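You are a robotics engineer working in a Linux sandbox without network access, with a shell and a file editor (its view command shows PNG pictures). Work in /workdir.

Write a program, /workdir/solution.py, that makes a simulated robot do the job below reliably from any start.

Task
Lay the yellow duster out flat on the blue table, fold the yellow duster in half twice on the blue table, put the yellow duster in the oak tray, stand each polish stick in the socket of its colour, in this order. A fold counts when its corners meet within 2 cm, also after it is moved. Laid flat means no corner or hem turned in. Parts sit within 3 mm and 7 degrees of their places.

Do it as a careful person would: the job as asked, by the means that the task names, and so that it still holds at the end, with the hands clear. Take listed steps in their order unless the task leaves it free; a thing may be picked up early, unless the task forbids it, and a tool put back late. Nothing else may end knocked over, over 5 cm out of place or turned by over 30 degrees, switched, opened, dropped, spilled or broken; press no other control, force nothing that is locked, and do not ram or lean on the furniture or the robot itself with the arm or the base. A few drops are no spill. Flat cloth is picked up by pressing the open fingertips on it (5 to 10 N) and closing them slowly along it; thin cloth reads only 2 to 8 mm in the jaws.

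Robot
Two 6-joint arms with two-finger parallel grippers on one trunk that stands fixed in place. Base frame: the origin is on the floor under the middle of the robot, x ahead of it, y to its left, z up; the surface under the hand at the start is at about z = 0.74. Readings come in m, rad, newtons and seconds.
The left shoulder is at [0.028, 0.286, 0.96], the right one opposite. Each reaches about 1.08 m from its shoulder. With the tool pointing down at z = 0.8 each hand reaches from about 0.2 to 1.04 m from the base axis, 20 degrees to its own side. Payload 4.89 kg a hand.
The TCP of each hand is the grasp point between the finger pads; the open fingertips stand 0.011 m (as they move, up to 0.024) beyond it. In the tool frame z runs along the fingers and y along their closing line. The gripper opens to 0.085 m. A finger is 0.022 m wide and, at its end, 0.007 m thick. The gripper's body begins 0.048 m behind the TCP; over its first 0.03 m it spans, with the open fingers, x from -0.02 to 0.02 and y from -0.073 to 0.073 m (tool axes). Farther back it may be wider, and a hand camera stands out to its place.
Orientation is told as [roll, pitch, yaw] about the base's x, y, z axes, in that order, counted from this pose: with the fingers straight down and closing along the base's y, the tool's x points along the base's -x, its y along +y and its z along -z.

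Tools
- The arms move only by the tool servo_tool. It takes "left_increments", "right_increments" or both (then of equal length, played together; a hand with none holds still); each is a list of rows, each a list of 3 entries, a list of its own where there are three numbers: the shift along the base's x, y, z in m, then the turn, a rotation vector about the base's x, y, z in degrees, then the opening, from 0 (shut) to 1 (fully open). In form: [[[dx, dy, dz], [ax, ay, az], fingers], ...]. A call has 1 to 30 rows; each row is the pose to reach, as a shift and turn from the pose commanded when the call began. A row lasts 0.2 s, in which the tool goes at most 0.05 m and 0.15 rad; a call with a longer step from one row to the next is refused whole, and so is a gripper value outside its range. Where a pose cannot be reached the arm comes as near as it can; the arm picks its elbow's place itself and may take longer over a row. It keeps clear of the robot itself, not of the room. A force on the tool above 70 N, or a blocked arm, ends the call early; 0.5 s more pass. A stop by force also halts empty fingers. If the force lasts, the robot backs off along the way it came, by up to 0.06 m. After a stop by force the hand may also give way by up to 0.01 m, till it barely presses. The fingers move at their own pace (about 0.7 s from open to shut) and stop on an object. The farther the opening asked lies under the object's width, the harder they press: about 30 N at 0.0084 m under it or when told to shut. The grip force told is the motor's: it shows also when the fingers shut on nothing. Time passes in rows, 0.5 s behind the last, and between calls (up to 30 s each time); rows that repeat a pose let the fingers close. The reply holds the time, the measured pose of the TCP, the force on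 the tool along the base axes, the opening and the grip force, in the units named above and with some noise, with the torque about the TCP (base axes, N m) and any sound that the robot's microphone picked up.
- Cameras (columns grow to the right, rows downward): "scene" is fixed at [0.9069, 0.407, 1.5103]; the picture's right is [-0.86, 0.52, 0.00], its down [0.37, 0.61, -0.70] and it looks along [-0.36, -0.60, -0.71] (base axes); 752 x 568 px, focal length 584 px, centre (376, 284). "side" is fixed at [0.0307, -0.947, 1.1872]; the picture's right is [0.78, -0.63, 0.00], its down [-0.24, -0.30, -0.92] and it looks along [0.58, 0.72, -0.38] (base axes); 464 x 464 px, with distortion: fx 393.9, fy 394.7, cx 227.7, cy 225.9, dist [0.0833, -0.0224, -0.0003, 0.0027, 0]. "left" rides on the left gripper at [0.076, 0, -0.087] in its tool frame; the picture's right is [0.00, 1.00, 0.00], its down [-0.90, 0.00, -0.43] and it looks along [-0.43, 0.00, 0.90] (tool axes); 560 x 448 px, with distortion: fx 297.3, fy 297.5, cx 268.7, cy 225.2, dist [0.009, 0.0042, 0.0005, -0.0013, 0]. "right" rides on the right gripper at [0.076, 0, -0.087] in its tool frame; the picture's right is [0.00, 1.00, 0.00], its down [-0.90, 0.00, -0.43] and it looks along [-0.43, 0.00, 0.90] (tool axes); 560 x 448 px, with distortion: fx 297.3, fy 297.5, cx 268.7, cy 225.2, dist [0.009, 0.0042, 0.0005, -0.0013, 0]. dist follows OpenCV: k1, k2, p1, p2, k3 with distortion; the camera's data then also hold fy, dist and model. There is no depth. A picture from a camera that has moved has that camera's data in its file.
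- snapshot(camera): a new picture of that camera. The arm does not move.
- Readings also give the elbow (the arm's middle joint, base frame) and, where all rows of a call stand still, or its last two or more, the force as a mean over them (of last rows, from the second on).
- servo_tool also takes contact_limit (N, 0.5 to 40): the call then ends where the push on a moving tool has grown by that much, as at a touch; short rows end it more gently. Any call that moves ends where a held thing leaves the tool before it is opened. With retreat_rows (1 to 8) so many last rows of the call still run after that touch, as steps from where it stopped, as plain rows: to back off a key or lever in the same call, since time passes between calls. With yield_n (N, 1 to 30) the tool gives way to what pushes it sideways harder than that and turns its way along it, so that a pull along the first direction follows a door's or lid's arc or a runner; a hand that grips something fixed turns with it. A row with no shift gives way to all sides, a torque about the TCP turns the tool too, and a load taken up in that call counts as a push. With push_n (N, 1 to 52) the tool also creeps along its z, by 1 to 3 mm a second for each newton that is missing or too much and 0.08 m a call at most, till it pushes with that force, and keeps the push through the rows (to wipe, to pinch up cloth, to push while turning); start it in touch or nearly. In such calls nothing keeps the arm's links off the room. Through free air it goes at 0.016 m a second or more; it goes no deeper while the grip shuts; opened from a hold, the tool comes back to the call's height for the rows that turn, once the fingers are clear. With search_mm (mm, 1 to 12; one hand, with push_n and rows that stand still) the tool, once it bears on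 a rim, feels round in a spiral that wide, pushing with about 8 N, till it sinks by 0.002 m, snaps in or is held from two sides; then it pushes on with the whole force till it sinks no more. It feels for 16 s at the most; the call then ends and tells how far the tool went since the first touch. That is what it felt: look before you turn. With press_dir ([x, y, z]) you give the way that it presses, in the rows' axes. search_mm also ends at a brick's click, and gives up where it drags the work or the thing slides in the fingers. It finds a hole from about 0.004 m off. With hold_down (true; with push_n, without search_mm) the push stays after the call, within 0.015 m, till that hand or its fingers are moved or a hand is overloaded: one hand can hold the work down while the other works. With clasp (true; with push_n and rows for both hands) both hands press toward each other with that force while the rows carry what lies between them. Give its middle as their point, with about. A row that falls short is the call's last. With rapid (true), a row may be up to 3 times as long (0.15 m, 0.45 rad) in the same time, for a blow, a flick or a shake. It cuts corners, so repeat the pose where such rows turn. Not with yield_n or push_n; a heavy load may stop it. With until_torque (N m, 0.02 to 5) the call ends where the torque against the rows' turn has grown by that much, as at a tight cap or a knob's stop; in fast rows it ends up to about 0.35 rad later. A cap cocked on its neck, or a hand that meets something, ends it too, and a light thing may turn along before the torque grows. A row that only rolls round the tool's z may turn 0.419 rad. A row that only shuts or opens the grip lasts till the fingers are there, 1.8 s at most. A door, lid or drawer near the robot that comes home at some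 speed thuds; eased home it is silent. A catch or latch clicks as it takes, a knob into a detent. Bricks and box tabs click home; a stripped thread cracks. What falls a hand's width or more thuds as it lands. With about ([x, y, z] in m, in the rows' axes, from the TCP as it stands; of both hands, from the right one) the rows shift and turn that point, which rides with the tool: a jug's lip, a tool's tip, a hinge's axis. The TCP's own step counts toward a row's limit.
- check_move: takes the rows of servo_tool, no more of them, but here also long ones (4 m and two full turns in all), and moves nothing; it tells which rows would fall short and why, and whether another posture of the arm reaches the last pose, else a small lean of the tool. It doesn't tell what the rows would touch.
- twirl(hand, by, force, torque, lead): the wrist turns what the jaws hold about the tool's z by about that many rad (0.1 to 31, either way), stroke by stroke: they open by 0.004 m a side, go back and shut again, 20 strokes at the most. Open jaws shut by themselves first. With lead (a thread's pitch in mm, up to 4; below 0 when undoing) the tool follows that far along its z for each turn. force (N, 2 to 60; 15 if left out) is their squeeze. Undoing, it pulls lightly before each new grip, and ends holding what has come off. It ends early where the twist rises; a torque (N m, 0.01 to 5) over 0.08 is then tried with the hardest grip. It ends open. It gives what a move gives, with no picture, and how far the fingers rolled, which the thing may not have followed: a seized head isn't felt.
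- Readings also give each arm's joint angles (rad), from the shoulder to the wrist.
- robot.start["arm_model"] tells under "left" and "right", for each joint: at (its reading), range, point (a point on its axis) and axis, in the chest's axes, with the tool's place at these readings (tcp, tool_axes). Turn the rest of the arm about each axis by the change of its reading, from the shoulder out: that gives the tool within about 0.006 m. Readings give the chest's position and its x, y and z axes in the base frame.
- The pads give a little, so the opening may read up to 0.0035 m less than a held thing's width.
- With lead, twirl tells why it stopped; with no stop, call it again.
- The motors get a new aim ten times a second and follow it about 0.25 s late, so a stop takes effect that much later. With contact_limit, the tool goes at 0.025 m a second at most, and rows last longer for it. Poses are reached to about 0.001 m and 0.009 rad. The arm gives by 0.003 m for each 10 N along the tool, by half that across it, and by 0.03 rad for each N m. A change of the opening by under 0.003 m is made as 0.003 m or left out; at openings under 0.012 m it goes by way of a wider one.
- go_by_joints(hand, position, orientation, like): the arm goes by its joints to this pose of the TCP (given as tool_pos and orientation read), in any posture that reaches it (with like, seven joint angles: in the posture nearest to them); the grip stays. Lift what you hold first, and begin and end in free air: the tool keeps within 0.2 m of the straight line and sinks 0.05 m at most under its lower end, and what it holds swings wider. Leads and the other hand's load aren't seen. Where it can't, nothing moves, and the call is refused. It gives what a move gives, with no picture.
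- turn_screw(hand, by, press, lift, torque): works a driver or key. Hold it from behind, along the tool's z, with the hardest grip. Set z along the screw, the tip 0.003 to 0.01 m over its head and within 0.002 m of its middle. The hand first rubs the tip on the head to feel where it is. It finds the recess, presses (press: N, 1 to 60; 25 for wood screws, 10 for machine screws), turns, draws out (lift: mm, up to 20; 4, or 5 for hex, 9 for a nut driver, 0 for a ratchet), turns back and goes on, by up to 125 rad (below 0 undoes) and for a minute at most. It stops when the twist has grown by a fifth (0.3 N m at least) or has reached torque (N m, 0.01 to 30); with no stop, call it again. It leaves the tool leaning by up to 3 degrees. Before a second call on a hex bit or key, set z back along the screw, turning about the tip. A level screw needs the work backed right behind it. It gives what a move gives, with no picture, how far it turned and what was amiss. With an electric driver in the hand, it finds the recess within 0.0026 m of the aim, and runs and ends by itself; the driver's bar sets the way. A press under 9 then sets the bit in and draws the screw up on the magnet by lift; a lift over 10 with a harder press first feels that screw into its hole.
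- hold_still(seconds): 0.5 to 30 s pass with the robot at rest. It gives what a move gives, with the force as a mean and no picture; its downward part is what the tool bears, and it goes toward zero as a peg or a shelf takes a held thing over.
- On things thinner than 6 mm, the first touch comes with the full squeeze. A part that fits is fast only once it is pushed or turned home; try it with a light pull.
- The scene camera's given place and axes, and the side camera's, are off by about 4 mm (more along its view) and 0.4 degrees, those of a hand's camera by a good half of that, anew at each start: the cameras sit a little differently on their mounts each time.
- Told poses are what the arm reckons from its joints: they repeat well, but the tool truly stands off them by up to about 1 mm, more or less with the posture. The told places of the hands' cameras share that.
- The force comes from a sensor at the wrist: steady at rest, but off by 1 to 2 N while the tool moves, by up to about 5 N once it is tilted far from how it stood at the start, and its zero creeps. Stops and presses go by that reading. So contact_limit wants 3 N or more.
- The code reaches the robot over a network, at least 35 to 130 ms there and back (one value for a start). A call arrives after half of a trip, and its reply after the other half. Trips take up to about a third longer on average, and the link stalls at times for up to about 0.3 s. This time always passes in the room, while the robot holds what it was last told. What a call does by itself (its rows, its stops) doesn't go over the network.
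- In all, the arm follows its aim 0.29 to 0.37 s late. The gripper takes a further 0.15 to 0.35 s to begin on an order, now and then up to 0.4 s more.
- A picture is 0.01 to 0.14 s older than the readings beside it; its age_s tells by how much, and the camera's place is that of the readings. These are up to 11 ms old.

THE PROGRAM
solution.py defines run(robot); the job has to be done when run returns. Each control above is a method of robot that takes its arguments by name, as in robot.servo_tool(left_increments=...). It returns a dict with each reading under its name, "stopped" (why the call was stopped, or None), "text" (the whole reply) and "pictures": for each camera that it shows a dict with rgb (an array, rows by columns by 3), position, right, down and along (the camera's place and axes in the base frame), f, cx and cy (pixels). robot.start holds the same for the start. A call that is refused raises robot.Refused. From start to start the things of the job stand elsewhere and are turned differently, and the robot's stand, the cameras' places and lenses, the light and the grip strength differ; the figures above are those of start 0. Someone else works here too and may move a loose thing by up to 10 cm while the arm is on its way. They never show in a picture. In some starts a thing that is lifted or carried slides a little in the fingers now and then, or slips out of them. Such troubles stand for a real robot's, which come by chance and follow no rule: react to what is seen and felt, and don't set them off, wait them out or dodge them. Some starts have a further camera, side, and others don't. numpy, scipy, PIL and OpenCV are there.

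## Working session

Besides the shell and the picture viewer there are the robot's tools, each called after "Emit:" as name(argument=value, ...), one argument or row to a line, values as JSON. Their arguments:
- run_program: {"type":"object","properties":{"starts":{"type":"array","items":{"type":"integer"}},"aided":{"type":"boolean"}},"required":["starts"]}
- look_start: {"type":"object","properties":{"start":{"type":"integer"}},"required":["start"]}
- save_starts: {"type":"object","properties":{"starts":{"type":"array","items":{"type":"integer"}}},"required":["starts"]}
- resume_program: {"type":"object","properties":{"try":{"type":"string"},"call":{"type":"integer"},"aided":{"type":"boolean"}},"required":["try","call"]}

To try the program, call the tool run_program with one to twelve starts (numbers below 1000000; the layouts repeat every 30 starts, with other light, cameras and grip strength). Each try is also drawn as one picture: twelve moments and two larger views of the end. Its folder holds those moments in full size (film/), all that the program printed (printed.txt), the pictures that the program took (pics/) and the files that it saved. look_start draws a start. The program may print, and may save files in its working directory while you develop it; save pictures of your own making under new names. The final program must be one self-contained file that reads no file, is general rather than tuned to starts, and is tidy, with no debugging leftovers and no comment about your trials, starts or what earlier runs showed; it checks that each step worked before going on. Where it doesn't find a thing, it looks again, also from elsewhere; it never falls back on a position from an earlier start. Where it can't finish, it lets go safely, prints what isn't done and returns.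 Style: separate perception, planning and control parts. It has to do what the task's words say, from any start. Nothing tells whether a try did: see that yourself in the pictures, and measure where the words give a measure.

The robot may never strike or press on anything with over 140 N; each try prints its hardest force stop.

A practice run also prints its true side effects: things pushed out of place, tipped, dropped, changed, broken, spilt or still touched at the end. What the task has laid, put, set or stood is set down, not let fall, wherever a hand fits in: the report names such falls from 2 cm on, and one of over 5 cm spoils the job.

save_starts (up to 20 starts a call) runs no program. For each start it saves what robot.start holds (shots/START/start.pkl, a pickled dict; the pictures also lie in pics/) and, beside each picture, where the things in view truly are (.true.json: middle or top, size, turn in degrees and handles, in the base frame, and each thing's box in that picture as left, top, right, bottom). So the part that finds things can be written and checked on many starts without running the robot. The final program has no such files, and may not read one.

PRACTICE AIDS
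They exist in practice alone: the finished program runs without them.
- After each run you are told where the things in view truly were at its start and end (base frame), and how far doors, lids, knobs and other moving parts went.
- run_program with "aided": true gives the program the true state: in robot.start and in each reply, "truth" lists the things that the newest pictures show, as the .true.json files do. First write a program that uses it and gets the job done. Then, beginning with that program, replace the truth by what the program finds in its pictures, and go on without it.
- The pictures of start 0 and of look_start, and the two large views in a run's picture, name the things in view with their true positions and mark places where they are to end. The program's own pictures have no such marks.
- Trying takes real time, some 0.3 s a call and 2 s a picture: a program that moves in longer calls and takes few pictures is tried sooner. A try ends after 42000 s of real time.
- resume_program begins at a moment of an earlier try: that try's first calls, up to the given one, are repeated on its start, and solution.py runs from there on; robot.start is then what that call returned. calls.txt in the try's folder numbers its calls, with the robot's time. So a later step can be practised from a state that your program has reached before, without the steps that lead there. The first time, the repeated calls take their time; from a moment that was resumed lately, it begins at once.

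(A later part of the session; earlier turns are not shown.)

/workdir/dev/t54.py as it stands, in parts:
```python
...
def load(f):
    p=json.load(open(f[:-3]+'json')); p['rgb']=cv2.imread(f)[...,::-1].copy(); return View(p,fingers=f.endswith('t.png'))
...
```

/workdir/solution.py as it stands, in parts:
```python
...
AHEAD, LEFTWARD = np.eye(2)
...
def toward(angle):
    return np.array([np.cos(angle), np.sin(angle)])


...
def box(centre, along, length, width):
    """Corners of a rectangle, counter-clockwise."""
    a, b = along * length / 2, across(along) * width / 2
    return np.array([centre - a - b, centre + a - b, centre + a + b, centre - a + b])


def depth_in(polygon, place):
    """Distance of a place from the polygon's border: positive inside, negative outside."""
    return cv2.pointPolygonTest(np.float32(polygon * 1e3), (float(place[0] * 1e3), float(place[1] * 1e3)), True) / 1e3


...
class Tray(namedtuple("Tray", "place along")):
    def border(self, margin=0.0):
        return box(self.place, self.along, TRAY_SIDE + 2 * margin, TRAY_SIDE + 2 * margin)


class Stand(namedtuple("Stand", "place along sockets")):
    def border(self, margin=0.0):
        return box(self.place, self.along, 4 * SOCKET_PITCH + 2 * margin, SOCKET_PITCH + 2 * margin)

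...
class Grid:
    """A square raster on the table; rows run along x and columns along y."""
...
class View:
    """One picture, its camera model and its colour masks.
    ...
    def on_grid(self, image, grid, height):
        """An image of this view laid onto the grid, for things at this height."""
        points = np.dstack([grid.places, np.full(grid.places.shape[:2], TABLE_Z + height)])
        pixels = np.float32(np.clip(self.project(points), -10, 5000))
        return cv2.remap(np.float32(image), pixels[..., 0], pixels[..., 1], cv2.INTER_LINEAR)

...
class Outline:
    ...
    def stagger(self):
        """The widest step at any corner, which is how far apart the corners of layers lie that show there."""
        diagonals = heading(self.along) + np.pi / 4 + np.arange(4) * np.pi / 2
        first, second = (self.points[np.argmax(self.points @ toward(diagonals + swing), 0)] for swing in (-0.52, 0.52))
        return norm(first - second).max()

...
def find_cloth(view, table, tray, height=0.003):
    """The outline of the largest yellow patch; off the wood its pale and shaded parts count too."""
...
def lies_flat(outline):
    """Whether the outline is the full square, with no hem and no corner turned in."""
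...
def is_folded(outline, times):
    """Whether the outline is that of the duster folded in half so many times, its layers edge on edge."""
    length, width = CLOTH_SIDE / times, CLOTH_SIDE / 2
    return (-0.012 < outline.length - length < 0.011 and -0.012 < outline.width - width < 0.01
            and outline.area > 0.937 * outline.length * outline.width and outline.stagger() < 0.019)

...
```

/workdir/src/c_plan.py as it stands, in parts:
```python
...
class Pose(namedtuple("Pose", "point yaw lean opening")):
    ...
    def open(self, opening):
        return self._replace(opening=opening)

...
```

View /workdir/v/stages_105.jpg

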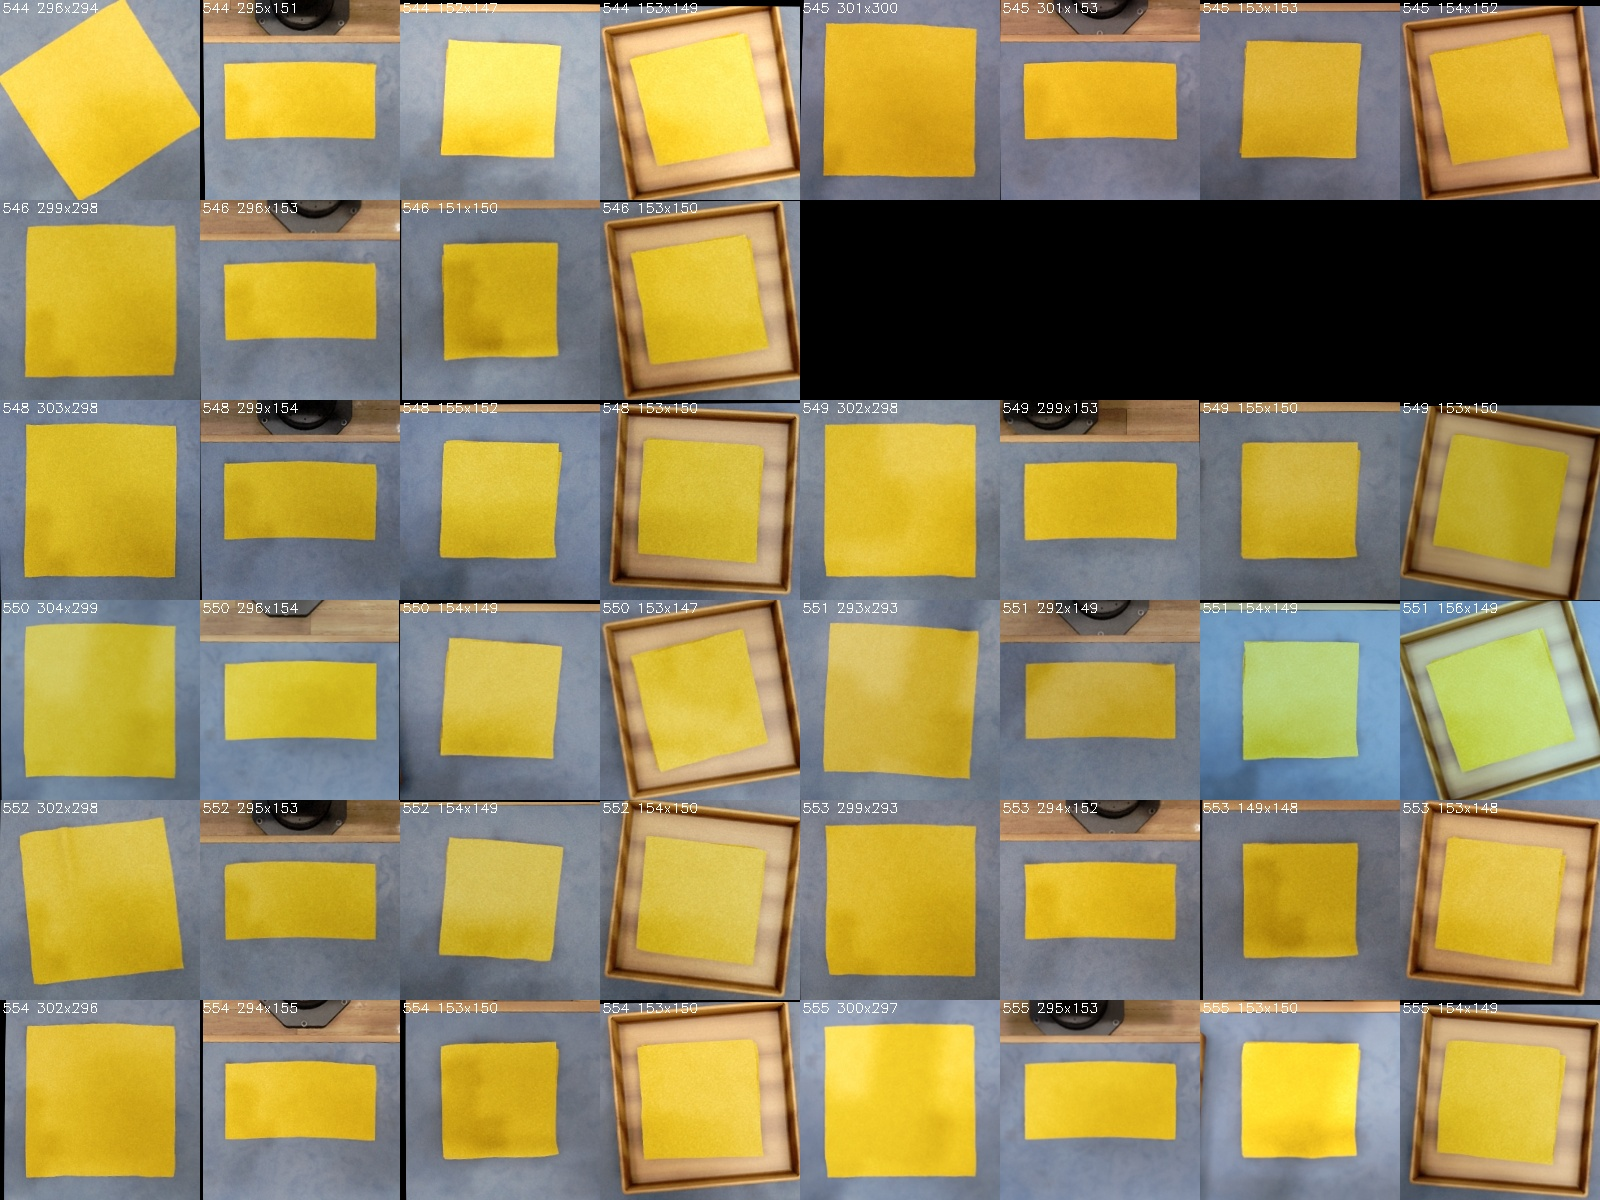

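```bash
cd /workdir && cat dev/t50.py && sed -n 1,520p solution.py
```

```text
# last flat / once / twice folded / tray views of unlogged runs: t50.py RUN
import sys,glob,json,cv2,numpy as np
from multiprocessing import Pool
exec(''.join(l for f in ('a_head','b_percep','c_plan') for l in open('/workdir/src/%s.py'%f)))
def one(d):
    cv2.setNumThreads(1)
    n=int(d.split('start')[1])%30
    T={t['name']:t for f in glob.glob('shots/%d/pics/*.true.json'%n) for t in json.load(open(f))['things']}
    table=box(np.array(T['blue table']['top'][:2])+[.006,0],AHEAD,.668,1.21); tr=T['duster tray']; tray=Tray(np.array(tr['top'][:2]),toward(np.radians(tr['yaw'])))
    tests=[lambda o:depth_in(tray.border(),o.place)>0 and is_folded(o,2),lambda o:depth_in(tray.border(),o.place)<0 and is_folded(o,2),lambda o:is_folded(o,1),lambda o:o.cover>.9 and lies_flat(o)]
    ims=[]
    for f in sorted(glob.glob(d+'/pics/*[t].png'),key=lambda f:-int(f.split('/')[-1].split('_')[0])):
        p=json.load(open(f[:-3]+'json'))
        if p['position'][2]<1.04: continue
        p['rgb']=cv2.imread(f)[...,::-1].copy()
        v=View(p,fingers=True); o=find_cloth(v,table,tray,(.011,.006,.006,.003)[len(ims)])
        if o and o.whole and tests[len(ims)](o):
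            h=(.13,.13,.195,.195)[len(ims)]; g=Grid(o.place,h,h/100); im=np.uint8(v.on_grid(p['rgb'],g,.005))[...,::-1].copy()
            cv2.putText(im,'%s %dx%d'%(d.split('start')[1],o.length*1e3,o.width*1e3),(2,12),0,.45,(255,255,255),1); ims.append(im)
            if len(ims)==4: break
    ims+=[np.zeros((200,200,3),np.uint8)]*(4-len(ims))
    return np.hstack(ims[::-1])
if __name__=='__main__':
    r=Pool(6).map(one,sorted(glob.glob('runs/%s_start*'%sys.argv[1]))); r+=[r[0]*0]*(len(r)%2)
    cv2.imwrite('v/stages_%s.jpg'%sys.argv[1],np.vstack([np.hstack(r[i:i+2]) for i in range(0,len(r),2)]))
"""Lay out and fold a duster, put it in its tray, and stand four polish sticks in their sockets.

Perception turns pictures into places and outlines on the table, planning chooses holds and paths,
control moves the arms, and the last part takes the steps in their order and checks each one.
All lengths are in metres, all places in the base frame.
"""
from collections import namedtuple
from itertools import permutations, product

import cv2
import numpy as np
from scipy.optimize import minimize
from scipy.spatial.transform import Rotation

# The things of the job
TABLE_Z, TABLE_COLOUR = 0.74, np.array([116.0, 129.0, 149.0])
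CLOTH_SIDE = 0.295
TRAY_SIDE, TRAY_HEIGHT, TRAY_FLOOR = 0.22, 0.028, 0.005
STICK_RADIUS, STICK_LENGTH = 0.013, 0.06
SOCKET_RADIUS, SOCKET_PITCH, SOCKET_FLOOR, SOCKET_TOP = 0.0195, 0.048, 0.008, 0.028
COLOURS = ("red", "white", "green", "blue")

# The robot
HANDS = ("left", "right")
SIDE = {"left": 1, "right": -1}
SHOULDER = {"left": np.array([0.06, 0.42, 0.96]), "right": np.array([0.06, -0.42, 0.96])}
UPPER_ARM, FOREARM, WRIST_OFFSET, WRIST_LINK, TOOL_LENGTH, WRIST_RANGE = 0.425, 0.392, 0.134, 0.1, 0.242, 2.9
FULL_OPENING, FINGER_WIDTH, FINGER_THICKNESS, SHUT_TIPS = 0.085, 0.022, 0.007, 0.024
CAMERA_PLACE = np.array([0.076, 0.0, -0.087])
CLEAR_SIGHT = np.array([-0.174, 0.0, 0.985])        # middle of what a hand camera sees past the fingers
TOOL_DOWN = np.diag([-1.0, 1.0, -1.0])
UP = np.array([0.0, 0.0, 1.0])
AHEAD, LEFTWARD = np.eye(2)


class Trouble(Exception):
    """A step cannot be finished."""


# ---------------------------------------------------------------------------------------------
# Geometry
# ---------------------------------------------------------------------------------------------

def norm(v):
    return np.linalg.norm(v, axis=-1)


def unit(v):
    return np.asarray(v, float) / np.maximum(norm(v), 1e-9)[..., None]


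def across(v):
    """The plane vector v turned left by a right angle."""
    return np.array([-v[1], v[0]])


def heading(v):
    return np.arctan2(v[1], v[0])


def toward(angle):
    return np.array([np.cos(angle), np.sin(angle)])


def wrap(angle, period=2 * np.pi):
    return (angle + period / 2) % period - period / 2


def flat(v):
    return np.array([v[0], v[1], 0.0])


def above(place, height):
    """The point that lies this high over a place on the table."""
    return np.array([place[0], place[1], TABLE_Z + height])


def turn(axis, angle):
    return Rotation.from_rotvec(unit(axis) * angle).as_matrix()


def turned(v, angle):
    """The plane vector v turned left by an angle."""
    return v * np.cos(angle) + across(v) * np.sin(angle)


def box(centre, along, length, width):
    """Corners of a rectangle, counter-clockwise."""
    a, b = along * length / 2, across(along) * width / 2
    return np.array([centre - a - b, centre + a - b, centre + a + b, centre - a + b])


def depth_in(polygon, place):
    """Distance of a place from the polygon's border: positive inside, negative outside."""
    return cv2.pointPolygonTest(np.float32(polygon * 1e3), (float(place[0] * 1e3), float(place[1] * 1e3)), True) / 1e3


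def area_of(polygon):
    return cv2.contourArea(np.float32(polygon))


def gap_to_segment(points, a, b):
    share = np.clip((points - a) @ (b - a) / max((b - a) @ (b - a), 1e-12), 0, 1)
    return norm(points - a - np.multiply.outer(share, b - a))


def fit_line(points):
    """A point on the best line through the points, and its direction from the first to the last."""
    middle = points.mean(0)
    direction = np.linalg.svd(points - middle, full_matrices=False)[2][0]
    return middle, direction if direction @ (points[-1] - points[0]) >= 0 else -direction


def crossing(line, other):
    (p, u), (q, v) = line, other
    return p + u * np.linalg.lstsq(np.c_[u, -v], q - p, rcond=None)[0][0]


# ---------------------------------------------------------------------------------------------
# Perception
# ---------------------------------------------------------------------------------------------

Stick = namedtuple("Stick", "place axis fit")                   # axis is None while it stands upright
Socket = namedtuple("Socket", "place fit filled")
Tip = namedtuple("Tip", "index place angle sides bluntness merit")

# Sheen brings white and blue close to the colours round them, so their masks are cut at several strengths.
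LEVELS = {"white": (-100, -15, 10, 30, 45, 60), "blue": (6, 16, 26, 40)}


class Tray(namedtuple("Tray", "place along")):
    def border(self, margin=0.0):
        return box(self.place, self.along, TRAY_SIDE + 2 * margin, TRAY_SIDE + 2 * margin)


class Stand(namedtuple("Stand", "place along sockets")):
    def border(self, margin=0.0):
        return box(self.place, self.along, 4 * SOCKET_PITCH + 2 * margin, SOCKET_PITCH + 2 * margin)

    def moved_to(self, colour, place):
        """The stand shifted so that the socket of this colour is at the place."""
        shift = place - self.sockets[colour]
        return Stand(self.place + shift, self.along, {name: socket + shift for name, socket in self.sockets.items()})


class Grid:
    """A square raster on the table; rows run along x and columns along y."""

    def __init__(self, centre, half, step):
        self.start, self.step = np.asarray(centre, float) - half, step
        ticks = np.arange(round(2 * half / step)) * step
        self.places = np.stack(np.meshgrid(ticks, ticks, indexing="ij"), -1) + self.start

    def fill(self, polygon):
        mask = np.zeros(self.places.shape[:2], np.uint8)
        cv2.fillPoly(mask, [np.int32(np.round((polygon - self.start) / self.step))[:, ::-1].copy()], 1)
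        return mask > 0

    def borders(self, mask):
        """Outlines of the mask's patches, the largest first."""
        return [c[:, 0, ::-1] * self.step + self.start for c in sorted(pixel_borders(mask), key=cv2.contourArea)[::-1]]


def pixel_borders(mask):
    return cv2.findContours(np.uint8(mask), cv2.RETR_EXTERNAL, cv2.CHAIN_APPROX_NONE)[0]


def disc(radius):
    return cv2.getStructuringElement(cv2.MORPH_ELLIPSE, (2 * radius + 1, 2 * radius + 1))


def opened(mask, radius):
    return cv2.morphologyEx(np.uint8(mask), cv2.MORPH_OPEN, disc(radius)) > 0


def closed(mask, radius):
    return cv2.morphologyEx(np.uint8(mask), cv2.MORPH_CLOSE, disc(radius)) > 0


def grown(mask, radius):
    return cv2.dilate(np.uint8(mask), disc(radius)) > 0


def table_in(rgb):
    """The mask of the bluish pixels, and their usual colour, which is the table's."""
    r, g, b = np.moveaxis(rgb, -1, 0)
    table = (b > 1.06 * r) & (b > g) & (b > 45)
    return table, np.median(rgb[table], 0) if table.sum() > 500 else TABLE_COLOUR


def balanced(rgb):
    """The picture with most of its colour cast and exposure taken out; not all, since sheen pales the table too.

    Whatever the cast, the table is the coolest wide area; wood and cloth are far warmer.
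    """
    pixels = rgb[::3, ::3].reshape(-1, 3)
    coolness = np.log(pixels) @ (-1, -1, 2)
    possible = (pixels.max(1) > 45) & (coolness > -0.55)
    if possible.mean() < 0.05:
        return rgb
    table = possible & (abs(coolness - np.percentile(coolness[possible], 75)) < 0.25)
    return rgb * np.float32(TABLE_COLOUR / np.median(pixels[table], 0)) ** 0.75


def blueness(rgb):
    """How much bluer than the table round it each pixel is: by difference if it is light, by ratio if it is dark."""
    table, usual = table_in(rgb)
    small = cv2.resize(np.where(table[..., None], rgb, np.float32(usual)), None, fx=0.25, fy=0.25,
                       interpolation=cv2.INTER_AREA)
    nearby = cv2.resize(cv2.medianBlur(np.uint8(np.clip(small, 1, 255)), 41), table.shape[::-1])
    by_difference, by_ratio = (rgb - nearby) @ (-2, 1.3, 0.9), 55 * np.log(rgb / nearby) @ (-2, 1.3, 1.2)
    return np.where((rgb[..., 2:] > (1.15, 0.92) * rgb[..., :2]).all(-1), np.maximum(by_difference, by_ratio), -100)


def sort_colours(rgb, strength):
    """Masks by colour; pale ones are judged against the table's own blue."""
    r, g, b = np.moveaxis(rgb, -1, 0)
    table, usual = table_in(rgb)
    warmth = np.log(r / b * usual[2] / usual[0])
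    red = (r > 1.25 * g) & (g - b < 0.33 * (r - b)) & (r > 45)
    green = (g > 1.08 * r) & (g > 1.15 * b) & (g > 25)
    warm = (warmth > 0.56) & (r > 40) & ~red & ~green
    pale = (warmth > 0.17) & (r > 0.95 * b) | (warmth > 0.27) | (strength["white"] > 56)
    return {"table": table, "red": red, "green": green, "warm": warm, "blue": strength["blue"] > LEVELS["blue"][0],
            "white": pale & ~warm & (r < 1.2 * g) & (g > 0.68 * usual[1]) & ~green,
            "yellow": warm & (g > 0.72 * r) & (g - b > np.where(b < 0.62 * g, 0.72, 0.9) * (r - b)) & (b < 0.69 * g)}


class View:
    """One picture, its camera model and its colour masks.

    offset corrects the camera's told place along the picture's right and down;
    fingers says that it is a hand camera, whose lower corners show the gripper.
    """

    def __init__(self, picture, offset=(0.0, 0.0), fingers=False):
        u, _, vt = np.linalg.svd(np.array([picture["right"], picture["down"], picture["along"]], float))
        self.axes = u @ vt
        self.origin = np.array(picture["position"], float) + np.array(offset) @ self.axes[:2]
        f, cx, cy = picture["f"], picture["cx"], picture["cy"]
        self.matrix = np.array([[f, 0, cx], [0, picture.get("fy", f), cy], [0, 0, 1]], float)
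        self.distortion = np.array(picture.get("dist", np.zeros(5)), float)
        rows, columns = np.indices(picture["rgb"].shape[:2])
        gripper = ((rows > cy + 0.11 * f) & (abs(columns - cx) > 0.27 * f)) | (rows > cy + 0.6 * f)
        self.clear = np.pad(~(gripper & fingers)[2:-2, 2:-2], 2)
        seen = cv2.GaussianBlur(np.float32(picture["rgb"]), (0, 0), 0.8) + 4
        rgb = balanced(seen)
        self.shade = np.log(np.float32(picture["rgb"][..., :2]).sum(-1) + 8)
        self.strength = {"white": 100 * np.log(rgb.min(-1) / TABLE_COLOUR[0]) + 20 * (seen.min(-1) > 250),
                         "blue": blueness(rgb)}
        masks = sort_colours(rgb, self.strength)
        self.masks = {colour: mask & self.clear for colour, mask in masks.items()}

    def project(self, points):
        c = (np.asarray(points, float) - self.origin) @ self.axes.T
        x, y = (c[..., i] / np.maximum(c[..., 2], 1e-3) for i in (0, 1))
        k1, k2, p1, p2, k3 = self.distortion
        rr = np.minimum(x * x + y * y, 2.5)
        gain = 1 + rr * (k1 + rr * (k2 + rr * k3))
        bent = np.stack([x * gain + 2 * p1 * x * y + p2 * (rr + 2 * x * x),
                         y * gain + 2 * p2 * x * y + p1 * (rr + 2 * y * y)], -1)
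        return bent * np.diag(self.matrix)[:2] + self.matrix[:2, 2]

    def place_of(self, pixel, height):
        """Where the pixel's ray is this high over the table."""
        x, y = cv2.undistortPoints(np.float64(pixel).reshape(1, 1, 2), self.matrix, self.distortion).ravel()
        ray = np.array([x, y, 1]) @ self.axes
        return (self.origin + ray * (TABLE_Z + height - self.origin[2]) / min(ray[2], -1e-3))[:2]

    def slant(self, place):
        """How far the line of sight to a place runs sideways for each metre that it falls."""
        return (place - self.origin[:2]) / (self.origin[2] - TABLE_Z)

    def on_grid(self, image, grid, height):
        """An image of this view laid onto the grid, for things at this height."""
        points = np.dstack([grid.places, np.full(grid.places.shape[:2], TABLE_Z + height)])
        pixels = np.float32(np.clip(self.project(points), -10, 5000))
        return cv2.remap(np.float32(image), pixels[..., 0], pixels[..., 1], cv2.INTER_LINEAR)

    def from_above(self, mask, grid, height=0.0):
        return self.on_grid(mask, grid, height) > 0.5

    def silhouette(self, points):
        """The mask of the pixels that a convex body covers."""
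        hull = cv2.convexHull(np.int32(np.clip(np.round(self.project(points)), -5000, 5000)))
        in_front = ((points - self.origin) @ self.axes[2]).min() > 0.03
        return cv2.fillConvexPoly(np.zeros(self.clear.shape, np.uint8), hull, int(in_front)) > 0


def camera_offset(views, places):
    """The error of a hand camera's place, from where two of its views put the same thing."""
    shifts = [view.axes[:2, :2] + np.outer(view.axes[:2, 2], view.slant(place)) for view, place in zip(views, places)]
    return np.linalg.solve((shifts[0] - shifts[1]).T, places[1] - places[0])


def parallax_height(views, places):
    """How high a point is that two views put at these places on the table."""
    spread = views[1].slant(places[1]) - views[0].slant(places[0])
    return (places[1] - places[0]) @ spread / (spread @ spread)


# Table, tray, stand and sticks

def find_table(views):
    """The rectangle of the blue top, as far as the views show it."""
    grid = Grid((0.8, 0.0), 1.2, 0.005)
    borders = grid.borders(np.any([opened(view.from_above(view.masks["table"], grid), 5) for view in views], 0))
    if not borders or area_of(borders[0]) < 0.05:
        return None
    top, limits = grid.fill(borders[0]), []
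    for lines in (top.T, top):
        lines = lines[lines.sum(1) > 20]
        limits.append((np.percentile(lines.argmax(1), 15), len(top) - 1 - np.percentile(lines[:, ::-1].argmax(1), 15)))
    low, high = np.array(limits).T * grid.step + grid.start
    return box((low + high) / 2, AHEAD, *(high - low))


def find_tray(view, table):
    """The wooden square on the table, or None if the view does not show all of it."""
    grid = Grid(table.mean(0), 0.7, 0.002)
    warm, pale, yellow = (view.from_above(view.masks[name], grid, TRAY_HEIGHT) & grid.fill(table)
                          for name in ("warm", "white", "yellow"))
    for wood in (warm, warm | opened(pale, 4)):         # in strong light parts of it are nearly white
        for patch in filter(lambda border: area_of(border) > 0.04, grid.borders(closed(wood, 1))):
            for border in grid.borders(opened(grid.fill(patch), 18)):
                centre, size, angle = cv2.minAreaRect(np.float32(border))
                square = max(abs(np.array(size) - TRAY_SIDE)) < 0.018 and area_of(border) > 0.88 * size[0] * size[1]
                if square and yellow[grid.fill(border)].mean() < 0.7:
                    return Tray(np.array(centre, float), toward(wrap(np.radians(angle), np.pi / 2)))
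    return None


RIM = np.array([toward(angle) for angle in np.arange(20) * np.pi / 10])


def upright_cylinder(place, radius, low, high):
    return np.array([above(place + radius * spoke, height) for height in (low, high) for spoke in RIM])


def standing_stick(place, floor=0.0):
    return upright_cylinder(place, STICK_RADIUS, floor, floor + STICK_LENGTH)


def socket_ring(place, margin=0.0):
    return upright_cylinder(place, SOCKET_RADIUS + margin, SOCKET_FLOOR, SOCKET_TOP)


def filled_socket(place):
    return np.vstack([socket_ring(place), standing_stick(place, SOCKET_FLOOR)])


def lying_stick(pose):
    """pose holds the place of its middle and the heading of its axis, as an arc at its end."""
    axis = toward(pose[2] / STICK_LENGTH)
    return np.array([above(pose[:2] + axis * end + across(axis) * STICK_RADIUS * x, STICK_RADIUS * (1 + y))
                     for end in (-STICK_LENGTH / 2, STICK_LENGTH / 2) for x, y in RIM])


def overlap(view, patch, points):
    """Shared over joint area of a convex patch of pixels and the outline of a convex body."""
    body = cv2.convexHull(np.float32(view.project(points)))
    shared = cv2.intersectConvexConvex(patch, body)[0]
    return shared / (cv2.contourArea(patch) + cv2.contourArea(body) - shared)


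def fit_body(view, patch, shape, guess):
    """The parameters with which a shape covers the patch best, and how well it does."""
    simplex = np.vstack([guess, guess + 0.004 * np.eye(len(guess))])
    best = minimize(lambda p: -overlap(view, patch, shape(p)), guess, method="Nelder-Mead",
                    options={"initial_simplex": simplex, "xatol": 2e-4, "fatol": 2e-3, "maxfev": 80})
    return best.x, -best.fun


def stands_out(strength, patch):
    """Whether a colour is clearly stronger in a patch than round it, and falls off sharply at its border."""
    inside = cv2.fillConvexPoly(np.zeros(strength.shape, np.uint8), np.int32(patch), 1) > 0
    outside = np.median(strength[grown(inside, 4) & ~grown(inside, 1)])
    return (np.percentile(strength[inside], 85) > 18 + max(outside, -8)
            and np.percentile(strength[inside & grown(~inside, 4)], 70) > 15 + outside)


def colour_patches(view, colour, table, within=True):
    """Convex patches of a colour that are wholly in view, over the table, and of a stick's or socket's size."""
    cut_off, masks = grown(~view.clear, 1), [view.masks[colour] & within]
    if colour in LEVELS:
        masks = [masks[0] & (view.strength[colour] > level) for level in LEVELS[colour]]
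    for border in (border for mask in masks for border in pixel_borders(opened(mask, 1))):
        patch = cv2.convexHull(np.float32(border))
        moments = cv2.moments(patch)
        if moments["m00"] < 40 or cut_off[border[:, 0, 1], border[:, 0, 0]].any():
            continue
        middle = np.array([moments["m10"], moments["m01"]]) / moments["m00"]
        place = view.place_of(middle, 0.03)
        size = moments["m00"] * (norm(above(place, 0.03) - view.origin) / view.matrix[0, 0]) ** 2
        if depth_in(table, place) > -0.01 and 3e-4 < size < 5e-3:
            if colour not in LEVELS or stands_out(view.strength[colour], patch):
                yield patch, middle


def shows_stick_top(view, colour, place):
    """Whether the top of a stick is seen over the socket at this place, about as light as the socket's rim."""
    grid = Grid(place, 0.022, 0.001)
    radii, height = norm(grid.places - place), SOCKET_FLOOR + STICK_LENGTH
    rim = np.median(view.on_grid(view.shade, grid, SOCKET_TOP)[abs(radii - SOCKET_RADIUS + 0.0025) < 0.001])
    top = view.from_above(view.masks[colour], grid, height) & (view.on_grid(view.shade, grid, height) > rim - 0.25)
    return top[radii < 0.75 * STICK_RADIUS].mean() > 0.85


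def has_neighbour(view, place):
    """Whether something less blue than the table adjoins a place, as the rest of the stand does each socket."""
    grid = Grid(place, 0.05, 0.002)
    ring = abs(norm(grid.places - place) - 0.038) < 0.012
    return (view.on_grid(view.strength["blue"], grid, SOCKET_FLOOR)[ring] < -15).mean() > 0.12


def socket_candidates(view, colour, table):
    """The patches of a colour that look like a socket, and more so than like a stick on the table."""
    found = []
    for patch, middle in colour_patches(view, colour, table):
        socket = Socket(*fit_body(view, patch, filled_socket, view.place_of(middle, 0.03)), True)
        if socket.fit < 0.8 or not shows_stick_top(view, colour, socket.place):
            socket = Socket(*fit_body(view, patch, socket_ring, view.place_of(middle, 0.018)), False)
        if socket.fit > 0.65 and socket.fit > fit_body(view, patch, standing_stick, socket.place)[1]:
            found.append(socket)
    return found


def find_socket(view, colour, table):
    """The socket of this colour, empty or with its stick; or None."""
    good = [socket for socket in socket_candidates(view, colour, table) if socket.fit > 0.8
            and has_neighbour(view, socket.place)]
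    return max(good, key=lambda socket: socket.fit, default=None)


def find_stand(view, table):
    """The row of four empty sockets; a single unclear one is told from the other three if it lies between them."""
    slots = (np.arange(4) - 1.5) * SOCKET_PITCH
    found = {colour: socket_candidates(view, colour, table) for colour in COLOURS}
    best, best_score = None, 2.0
    for first, last in permutations(COLOURS, 2):
        for a, b in product(found[first], found[last]):
            if abs(norm(b.place - a.place) - 3 * SOCKET_PITCH) > 0.01:
                continue
            for inner in permutations(set(COLOURS) - {first, last}):
                order, along = (first, *inner, last), unit(b.place - a.place)
                expected = (a.place + b.place) / 2 + np.outer(slots, along)
                near = [[s for s in found[colour] if norm(s.place - place) < 0.008]
                        for colour, place in zip(order, expected)]
                seen = [(slot, max(sockets, key=lambda s: s.fit)) for slot, sockets in zip(slots, near) if sockets]
                score = sum(socket.fit for _, socket in seen)
                if score > best_score:
                    middle = np.average([socket.place - slot * along for slot, socket in seen], 0,
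                                        [socket.fit ** 8 for _, socket in seen])
                    best, best_score = Stand(middle, along, dict(zip(order, middle + np.outer(slots, along)))), score
    return best


def find_stick(view, colour, table, stand):
    """The stick of this colour, upright or lying, anywhere but on the stand; None if it is not seen well.

    From a slant the two ways of lying look much alike, and upright is preferred the more.
    """
    found, off_socket = [], ~view.silhouette(socket_ring(stand.sockets[colour], 0.004))
    for patch, middle in colour_patches(view, colour, table, off_socket):
        place, fit = fit_body(view, patch, standing_stick, view.place_of(middle, STICK_LENGTH / 2))
        level = np.array([view.place_of(pixel, STICK_RADIUS) for pixel in patch[:, 0]])
        guess = np.r_[view.place_of(middle, STICK_RADIUS), heading(fit_line(level)[1]) * STICK_LENGTH]
        pose, lying_fit = fit_body(view, patch, lying_stick, guess)
        if lying_fit > fit + 0.05 + 0.15 * norm(view.slant(place)):
            found.append(Stick(pose[:2], toward(pose[2] / STICK_LENGTH), lying_fit))
        else:
            found.append(Stick(place, None, fit))
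    good = [stick for stick in found if stick.fit > 0.76 and depth_in(stand.border(), stick.place) < 0]
    return max(good, key=lambda stick: stick.fit, default=None)


# The duster

class Outline:
    """The duster's outline on the table, counter-clockwise in even steps."""

    STEP = 0.002

    def __init__(self, border, view, height):
        if cv2.contourArea(np.float32(border), True) < 0:
            border = border[::-1]
        border = sum(np.roll(border, k, 0) for k in range(-2, 3)) / 5
        ring = np.vstack([border, border[:1]])
        run = np.r_[0, np.cumsum(norm(np.diff(ring, axis=0)))]
        self.points = np.stack([np.interp(np.arange(0, run[-1], self.STEP), run, ring[:, i]) for i in (0, 1)], 1)
        self.area = area_of(self.points)
        self.cover = self.area / CLOTH_SIDE ** 2
        centre, size, angle = cv2.minAreaRect(np.float32(self.points))
        self.place = np.array(centre, float)
        self.length, self.width = max(size), min(size)
        self.along = toward(np.radians(angle) + (size[0] < size[1]) * np.pi / 2)
        self.grid = Grid(self.place, 0.3, 0.001)
        inside = self.grid.fill(self.points)
        self.whole = view.from_above(view.clear, self.grid, height)[grown(inside, 4)].all()
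        self.depths = cv2.distanceTransform(np.uint8(inside), cv2.DIST_L2, 5) * self.grid.step
        self.inner = self.depths > 0.004
        shade, weight = view.on_grid(view.shade, self.grid, height), np.float32(self.inner)
        fine, coarse = (cv2.GaussianBlur(shade * weight, (0, 0), blur) / (cv2.GaussianBlur(weight, (0, 0), blur) + 1e-4)
                        for blur in (1.5, 6))
        self.wrinkles = abs(fine - coarse)
        self.tips = self.find_tips()

    def depth(self, places):
        """How far these places lie inside the outline."""
        cells = np.clip(np.int32(np.round((places - self.grid.start) / self.grid.step)), 0, len(self.depths) - 1)
        return self.depths[cells[..., 0], cells[..., 1]]

    def roughness(self, a, b, reach):
        """How wrinkled the cloth looks near the line from a to b; smooth cloth gives less than 1."""
        near = gap_to_segment(self.grid.places[self.inner][::7], a, b) < reach
        return self.wrinkles[self.inner][::7][near].mean() / 0.013 if near.any() else 3.0

    def stretch(self, first, last):
        """The points from one index on to another."""
        return self.points[(first + np.arange((last - first) % len(self.points) + 1)) % len(self.points)]
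```

```bash
cd /workdir && d=$(ls -d runs/105_start547); ls $d; cat $d/printed.txt; ls $d/pics/*.png | wc -l; ls $d/film; ls runs | grep 105
```

```text
calls.txt
film
film.png
pics
printed.txt
solution.py
Done: the duster is folded and in the tray, and the sticks stand in their sockets.
80
00_0s.png
01_27s.png
02_67s.png
03_93s.png
04_134s.png
05_170s.png
06_245s.png
07_310s.png
08_439s.png
09_545s.png
10_708s.png
11_753s.png
105_start544
105_start545
105_start546
105_start547
105_start548
105_start549
105_start550
105_start551
105_start552
105_start553
105_start554
105_start555
```

View /workdir/runs/105_start547/film.png

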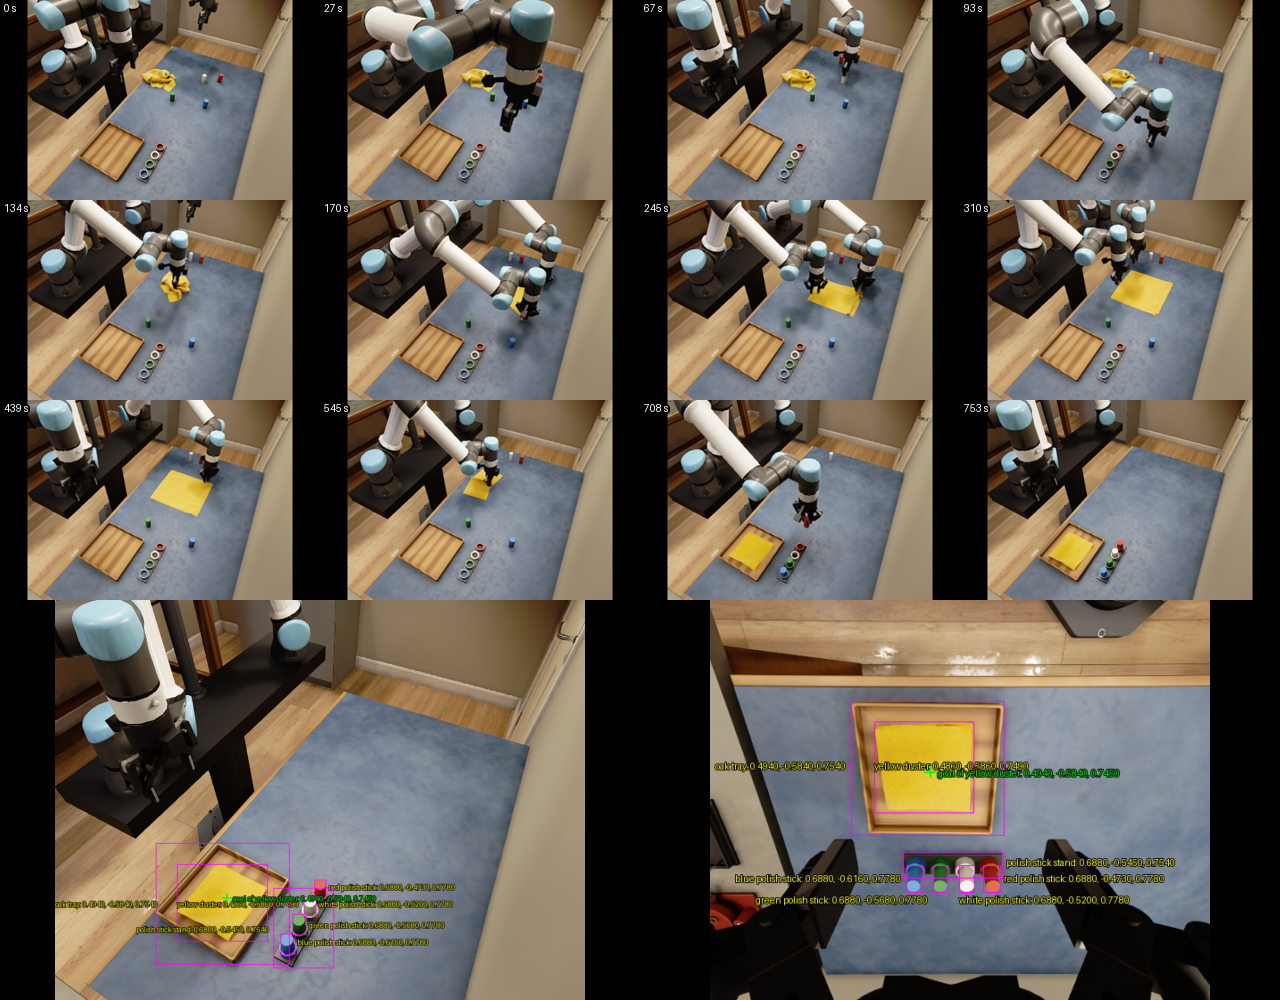

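```bash
cd /workdir && cat > dev/t60.py <<'EOF'
# contact sheet of the high hand-camera pictures of one try: t60.py DIR
import sys,glob,json,cv2,numpy as np
ims=[]
for f in sorted(glob.glob(sys.argv[1]+'/pics/*[t].png'),key=lambda f:int(f.split('/')[-1].split('_')[0])):
    p=json.load(open(f[:-3]+'json'))
    if p['position'][2]<1.04: continue
    im=cv2.resize(cv2.imread(f),(200,160),interpolation=cv2.INTER_AREA)
    cv2.putText(im,f.split('/')[-1][:-4],(2,12),0,.45,(255,255,255),1); ims.append(im)
ims+=[ims[0]*0]*(-len(ims)%8)
cv2.imwrite('v/sheet_547.jpg',np.vstack([np.hstack(ims[i:i+8]) for i in range(0,len(ims),8)]))
print(len(ims))
EOF
python3 dev/t60.py runs/105_start547
```

```text
48
```

View /workdir/v/sheet_547.jpg

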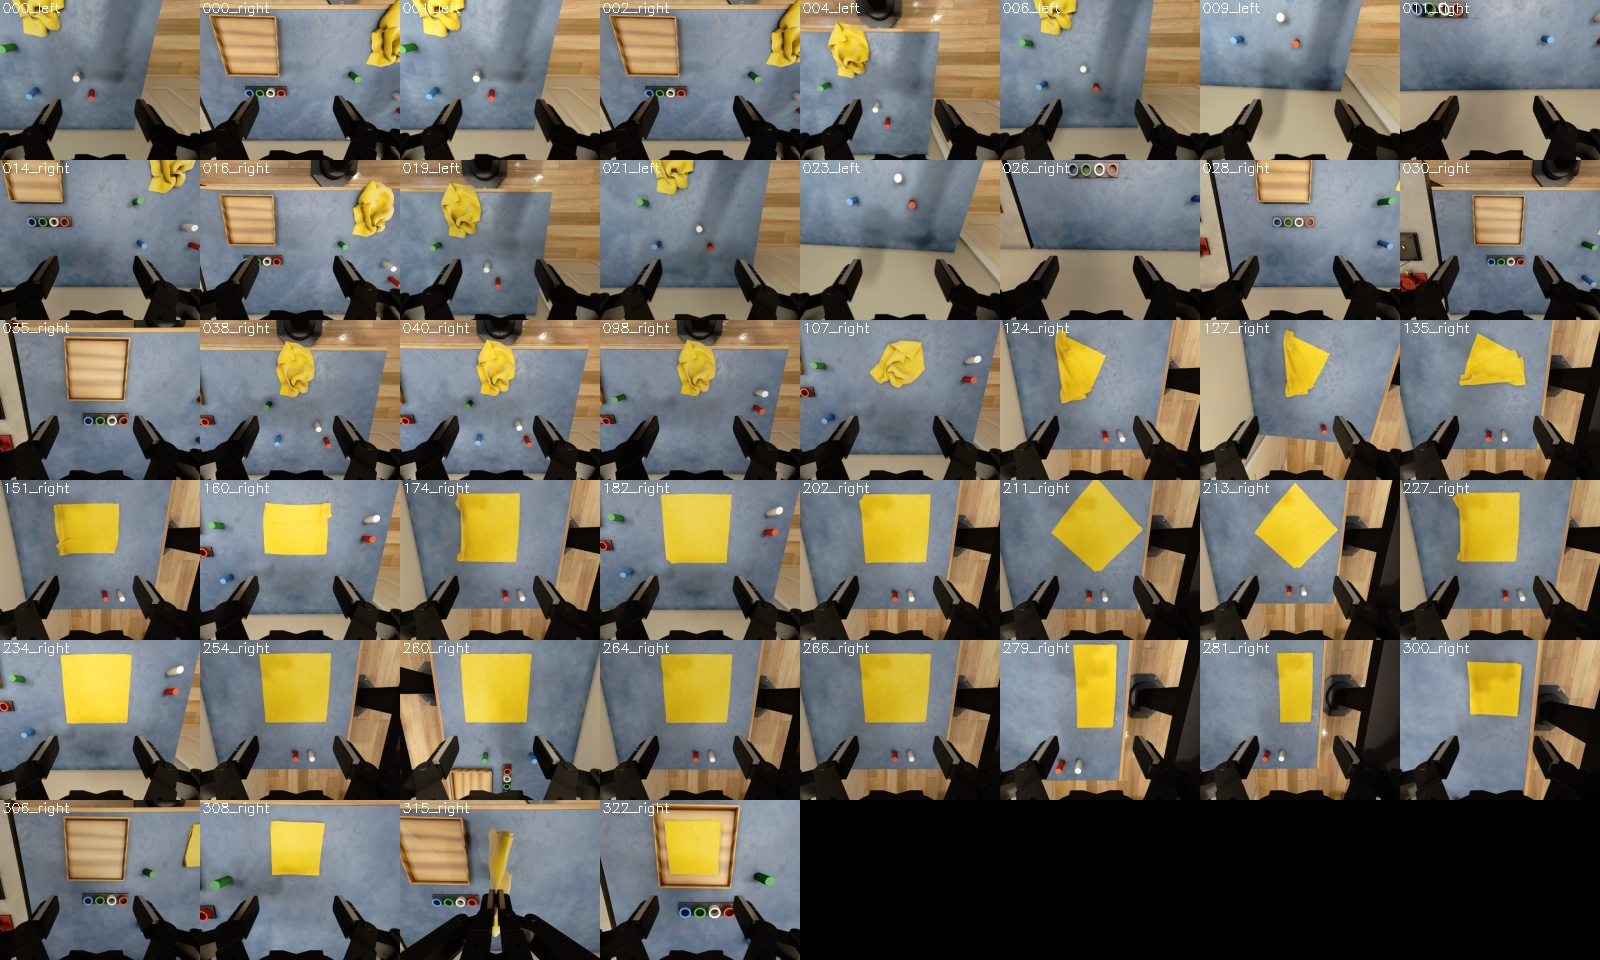

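```bash
cd /workdir && cat > dev/t61.py <<'EOF'
import sys,glob,json,cv2,numpy as np
exec(''.join(l for f in ('a_head','b_percep','c_plan') for l in open('/workdir/src/%s.py'%f)))
d=sys.argv[1]
n=int(d.split('start')[1])%30
T={t['name']:t for f in glob.glob('shots/%d/pics/*.true.json'%n) for t in json.load(open(f))['things']}
table=box(np.array(T['blue table']['top'][:2])+[.006,0],AHEAD,.668,1.21); tr=T['duster tray']; tray=Tray(np.array(tr['top'][:2]),toward(np.radians(tr['yaw'])))
print('layout tray',tr['top'],tr['yaw'],'table',T['blue table']['top'])
for f in sorted(glob.glob(d+'/pics/*[t].png'),key=lambda f:int(f.split('/')[-1].split('_')[0]))[-45:]:
    p=json.load(open(f[:-3]+'json'))
    if p['position'][2]<1.04: continue
    p['rgb']=cv2.imread(f)[...,::-1].copy()
    v=View(p,fingers=True)
    o=find_cloth(v,table,tray,.006)
    if o and depth_in(tray.border(),o.place)>0: o=find_cloth(v,table,tray,.011)
    if o: print(f.split('/')[-1],np.round(o.place,3),'%dx%d'%(o.length*1e3,o.width*1e3),'whole',o.whole,'flat',o.cover>.9 and lies_flat(o),'f1',is_folded(o,1),'f2',is_folded(o,2))
EOF
python3 dev/t61.py runs/105_start547; grep -n "def is_folded" -A22 solution.py
```

```text
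layout tray [0.494, -0.584, 0.745] -91.0 table [0.698, -0.255, 0.74]
151_right.png [ 0.716 -0.061] 288x220 whole True flat False f1 False f2 False
160_right.png [ 0.589 -0.056] 300x222 whole True flat False f1 False f2 False
174_right.png [ 0.718 -0.061] 293x289 whole True flat False f1 False f2 False
182_right.png [ 0.624 -0.06 ] 299x293 whole True flat False f1 False f2 False
202_right.png [ 0.625 -0.06 ] 297x293 whole True flat False f1 False f2 False
211_right.png [ 0.591 -0.061] 296x295 whole False flat False f1 False f2 False
213_right.png [ 0.591 -0.061] 296x295 whole True flat False f1 False f2 False
227_right.png [ 0.718 -0.062] 295x289 whole True flat False f1 False f2 False
234_right.png [ 0.623 -0.062] 296x295 whole True flat True f1 False f2 False
254_right.png [ 0.625 -0.061] 298x294 whole True flat True f1 False f2 False
260_right.png [ 0.623 -0.06 ] 297x295 whole True flat True f1 False f2 False
264_right.png [ 0.625 -0.061] 297x295 whole True flat True f1 False f2 False
266_right.png [ 0.625 -0.061] 297x294 whole True flat True f1 False f2 False
279_right.png [ 0.479 -0.061] 297x151 whole True flat False f1 True f2 False
281_right.png [ 0.479 -0.061] 296x151 whole True flat False f1 True f2 False
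300_right.png [ 0.48 -0.17] 150x150 whole True flat False f1 False f2 True
306_right.png [ 0.481 -0.233] 154x56 whole False flat False f1 False f2 False
308_right.png [ 0.479 -0.169] 150x150 whole True flat False f1 False f2 True
315_right.png [ 0.574 -0.361] 318x89 whole True flat False f1 False f2 False
322_right.png [ 0.489 -0.59 ] 153x153 whole True flat False f1 False f2 False
608:def is_folded(outline, times):
609-    """Whether the outline is that of the duster folded in half so many times, its layers edge on edge."""
610-    length, width = CLOTH_SIDE / times, CLOTH_SIDE / 2
611-    return (-0.012 < outline.length - length < 0.011 and -0.012 < outline.width - width < 0.01
612-            and outline.area > 0.937 * outline.length * outline.width and outline.stagger() < 0.019)
613-
614-# ---------------------------------------------------------------------------------------------
615-# Planning
616-# ---------------------------------------------------------------------------------------------
617-
618-class Pose(namedtuple("Pose", "point yaw lean opening")):
619-    """Where the shut fingertips are, the hand's turn about the vertical, its lean as a level rotation vector,
620-    and the opening of the jaws."""
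621-
622-    @property
623-    def axes(self):
624-        return Rotation.from_rotvec(flat(self.lean)).as_matrix() @ turn(UP, self.yaw) @ TOOL_DOWN
625-
626-    @property
627-    def tcp(self):
628-        return self.point - SHUT_TIPS * self.axes[:, 2]
629-
630-    @property
```

```bash
cd /workdir && cat >> dev/t61.py <<'EOF'
print('fill',o.area/(o.length*o.width),'stagger',o.stagger())
g=Grid(o.place,.12,.12/350); im=np.uint8(v.on_grid(p['rgb'],g,.011))[...,::-1].copy()
cv2.line(im,(20,680),(20+int(.02/g.step),680),(0,0,0),3); cv2.putText(im,'2 cm',(20,670),0,.6,(0,0,0),2)
cv2.imwrite('v/tray_547.jpg',im)
EOF
python3 dev/t61.py runs/105_start547 | tail -1; grep -n "def stagger" -A25 solution.py; grep -n "stagger\|is_folded" solution.py
```

```text
fill 0.9342112836179474 stagger 0.013029025357877574
562:    def stagger(self):
563-        """The widest step at any corner, which is how far apart the corners of layers lie that show there."""
564-        diagonals = heading(self.along) + np.pi / 4 + np.arange(4) * np.pi / 2
565-        first, second = (self.points[np.argmax(self.points @ toward(diagonals + swing), 0)] for swing in (-0.52, 0.52))
566-        return norm(first - second).max()
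567-
568-    def notch(self):
569-        """The depth of the deepest short dent in the outline."""
570-        before, after = np.roll(self.points, 12, 0), np.roll(self.points, -12, 0)
571-        return ((self.points - before) * across(unit(after - before).T).T).sum(1).max()
572-
573-    def farthest(self, direction):
574-        """The middle of that part of the outline which lies farthest in a direction."""
575-        runs = self.points @ direction
576-        return self.points[runs > runs.max() - 0.0015].mean(0)
577-
578-    def edge_point(self, place, outward):
579-        """Where the line from a place inside the outline leaves it."""
580-        offsets = self.points - place
581-        return place + outward * (offsets[abs(offsets @ across(outward)) < 0.012] @ outward).max()
582-
583-
584-def find_cloth(view, table, tray, height=0.003):
585-    """The outline of the largest yellow patch; off the wood its pale and shaded parts count too."""
586-    coarse = Grid(table.mean(0), 0.75, 0.005)
587-    patches = coarse.borders(opened(view.from_above(view.masks["yellow"], coarse, height), 1))
562:    def stagger(self):
608:def is_folded(outline, times):
612:            and outline.area > 0.937 * outline.length * outline.width and outline.stagger() < 0.019)
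1968:        folded = is_folded(self.scene.locate_cloth(track[-1][0] - AHEAD * CLOTH_SIDE / 5, 0.42, 0.006, eye), 1)
1985:        return is_folded(outline, 2) and self.scene.corner_height(self.loose_side) < floor + 0.016
2021:            scoop = is_folded(outline, 2) and plan_scoop(outline, tray)Traceback (most recent call last):
  File "/workdir/dev/t61.py", line 17, in <module>
    g=Grid(o.place,.12,.12/350); im=np.uint8(v.on_grid(p['rgb'],g,.011))[...,::-1].copy()
                                                       ~^^^^^^^
KeyError: 'rgb'
```

View /workdir/v/tray_547.jpg

```text
The path /workdir/v/tray_547.jpg does not exist. Please provide a valid path.
```

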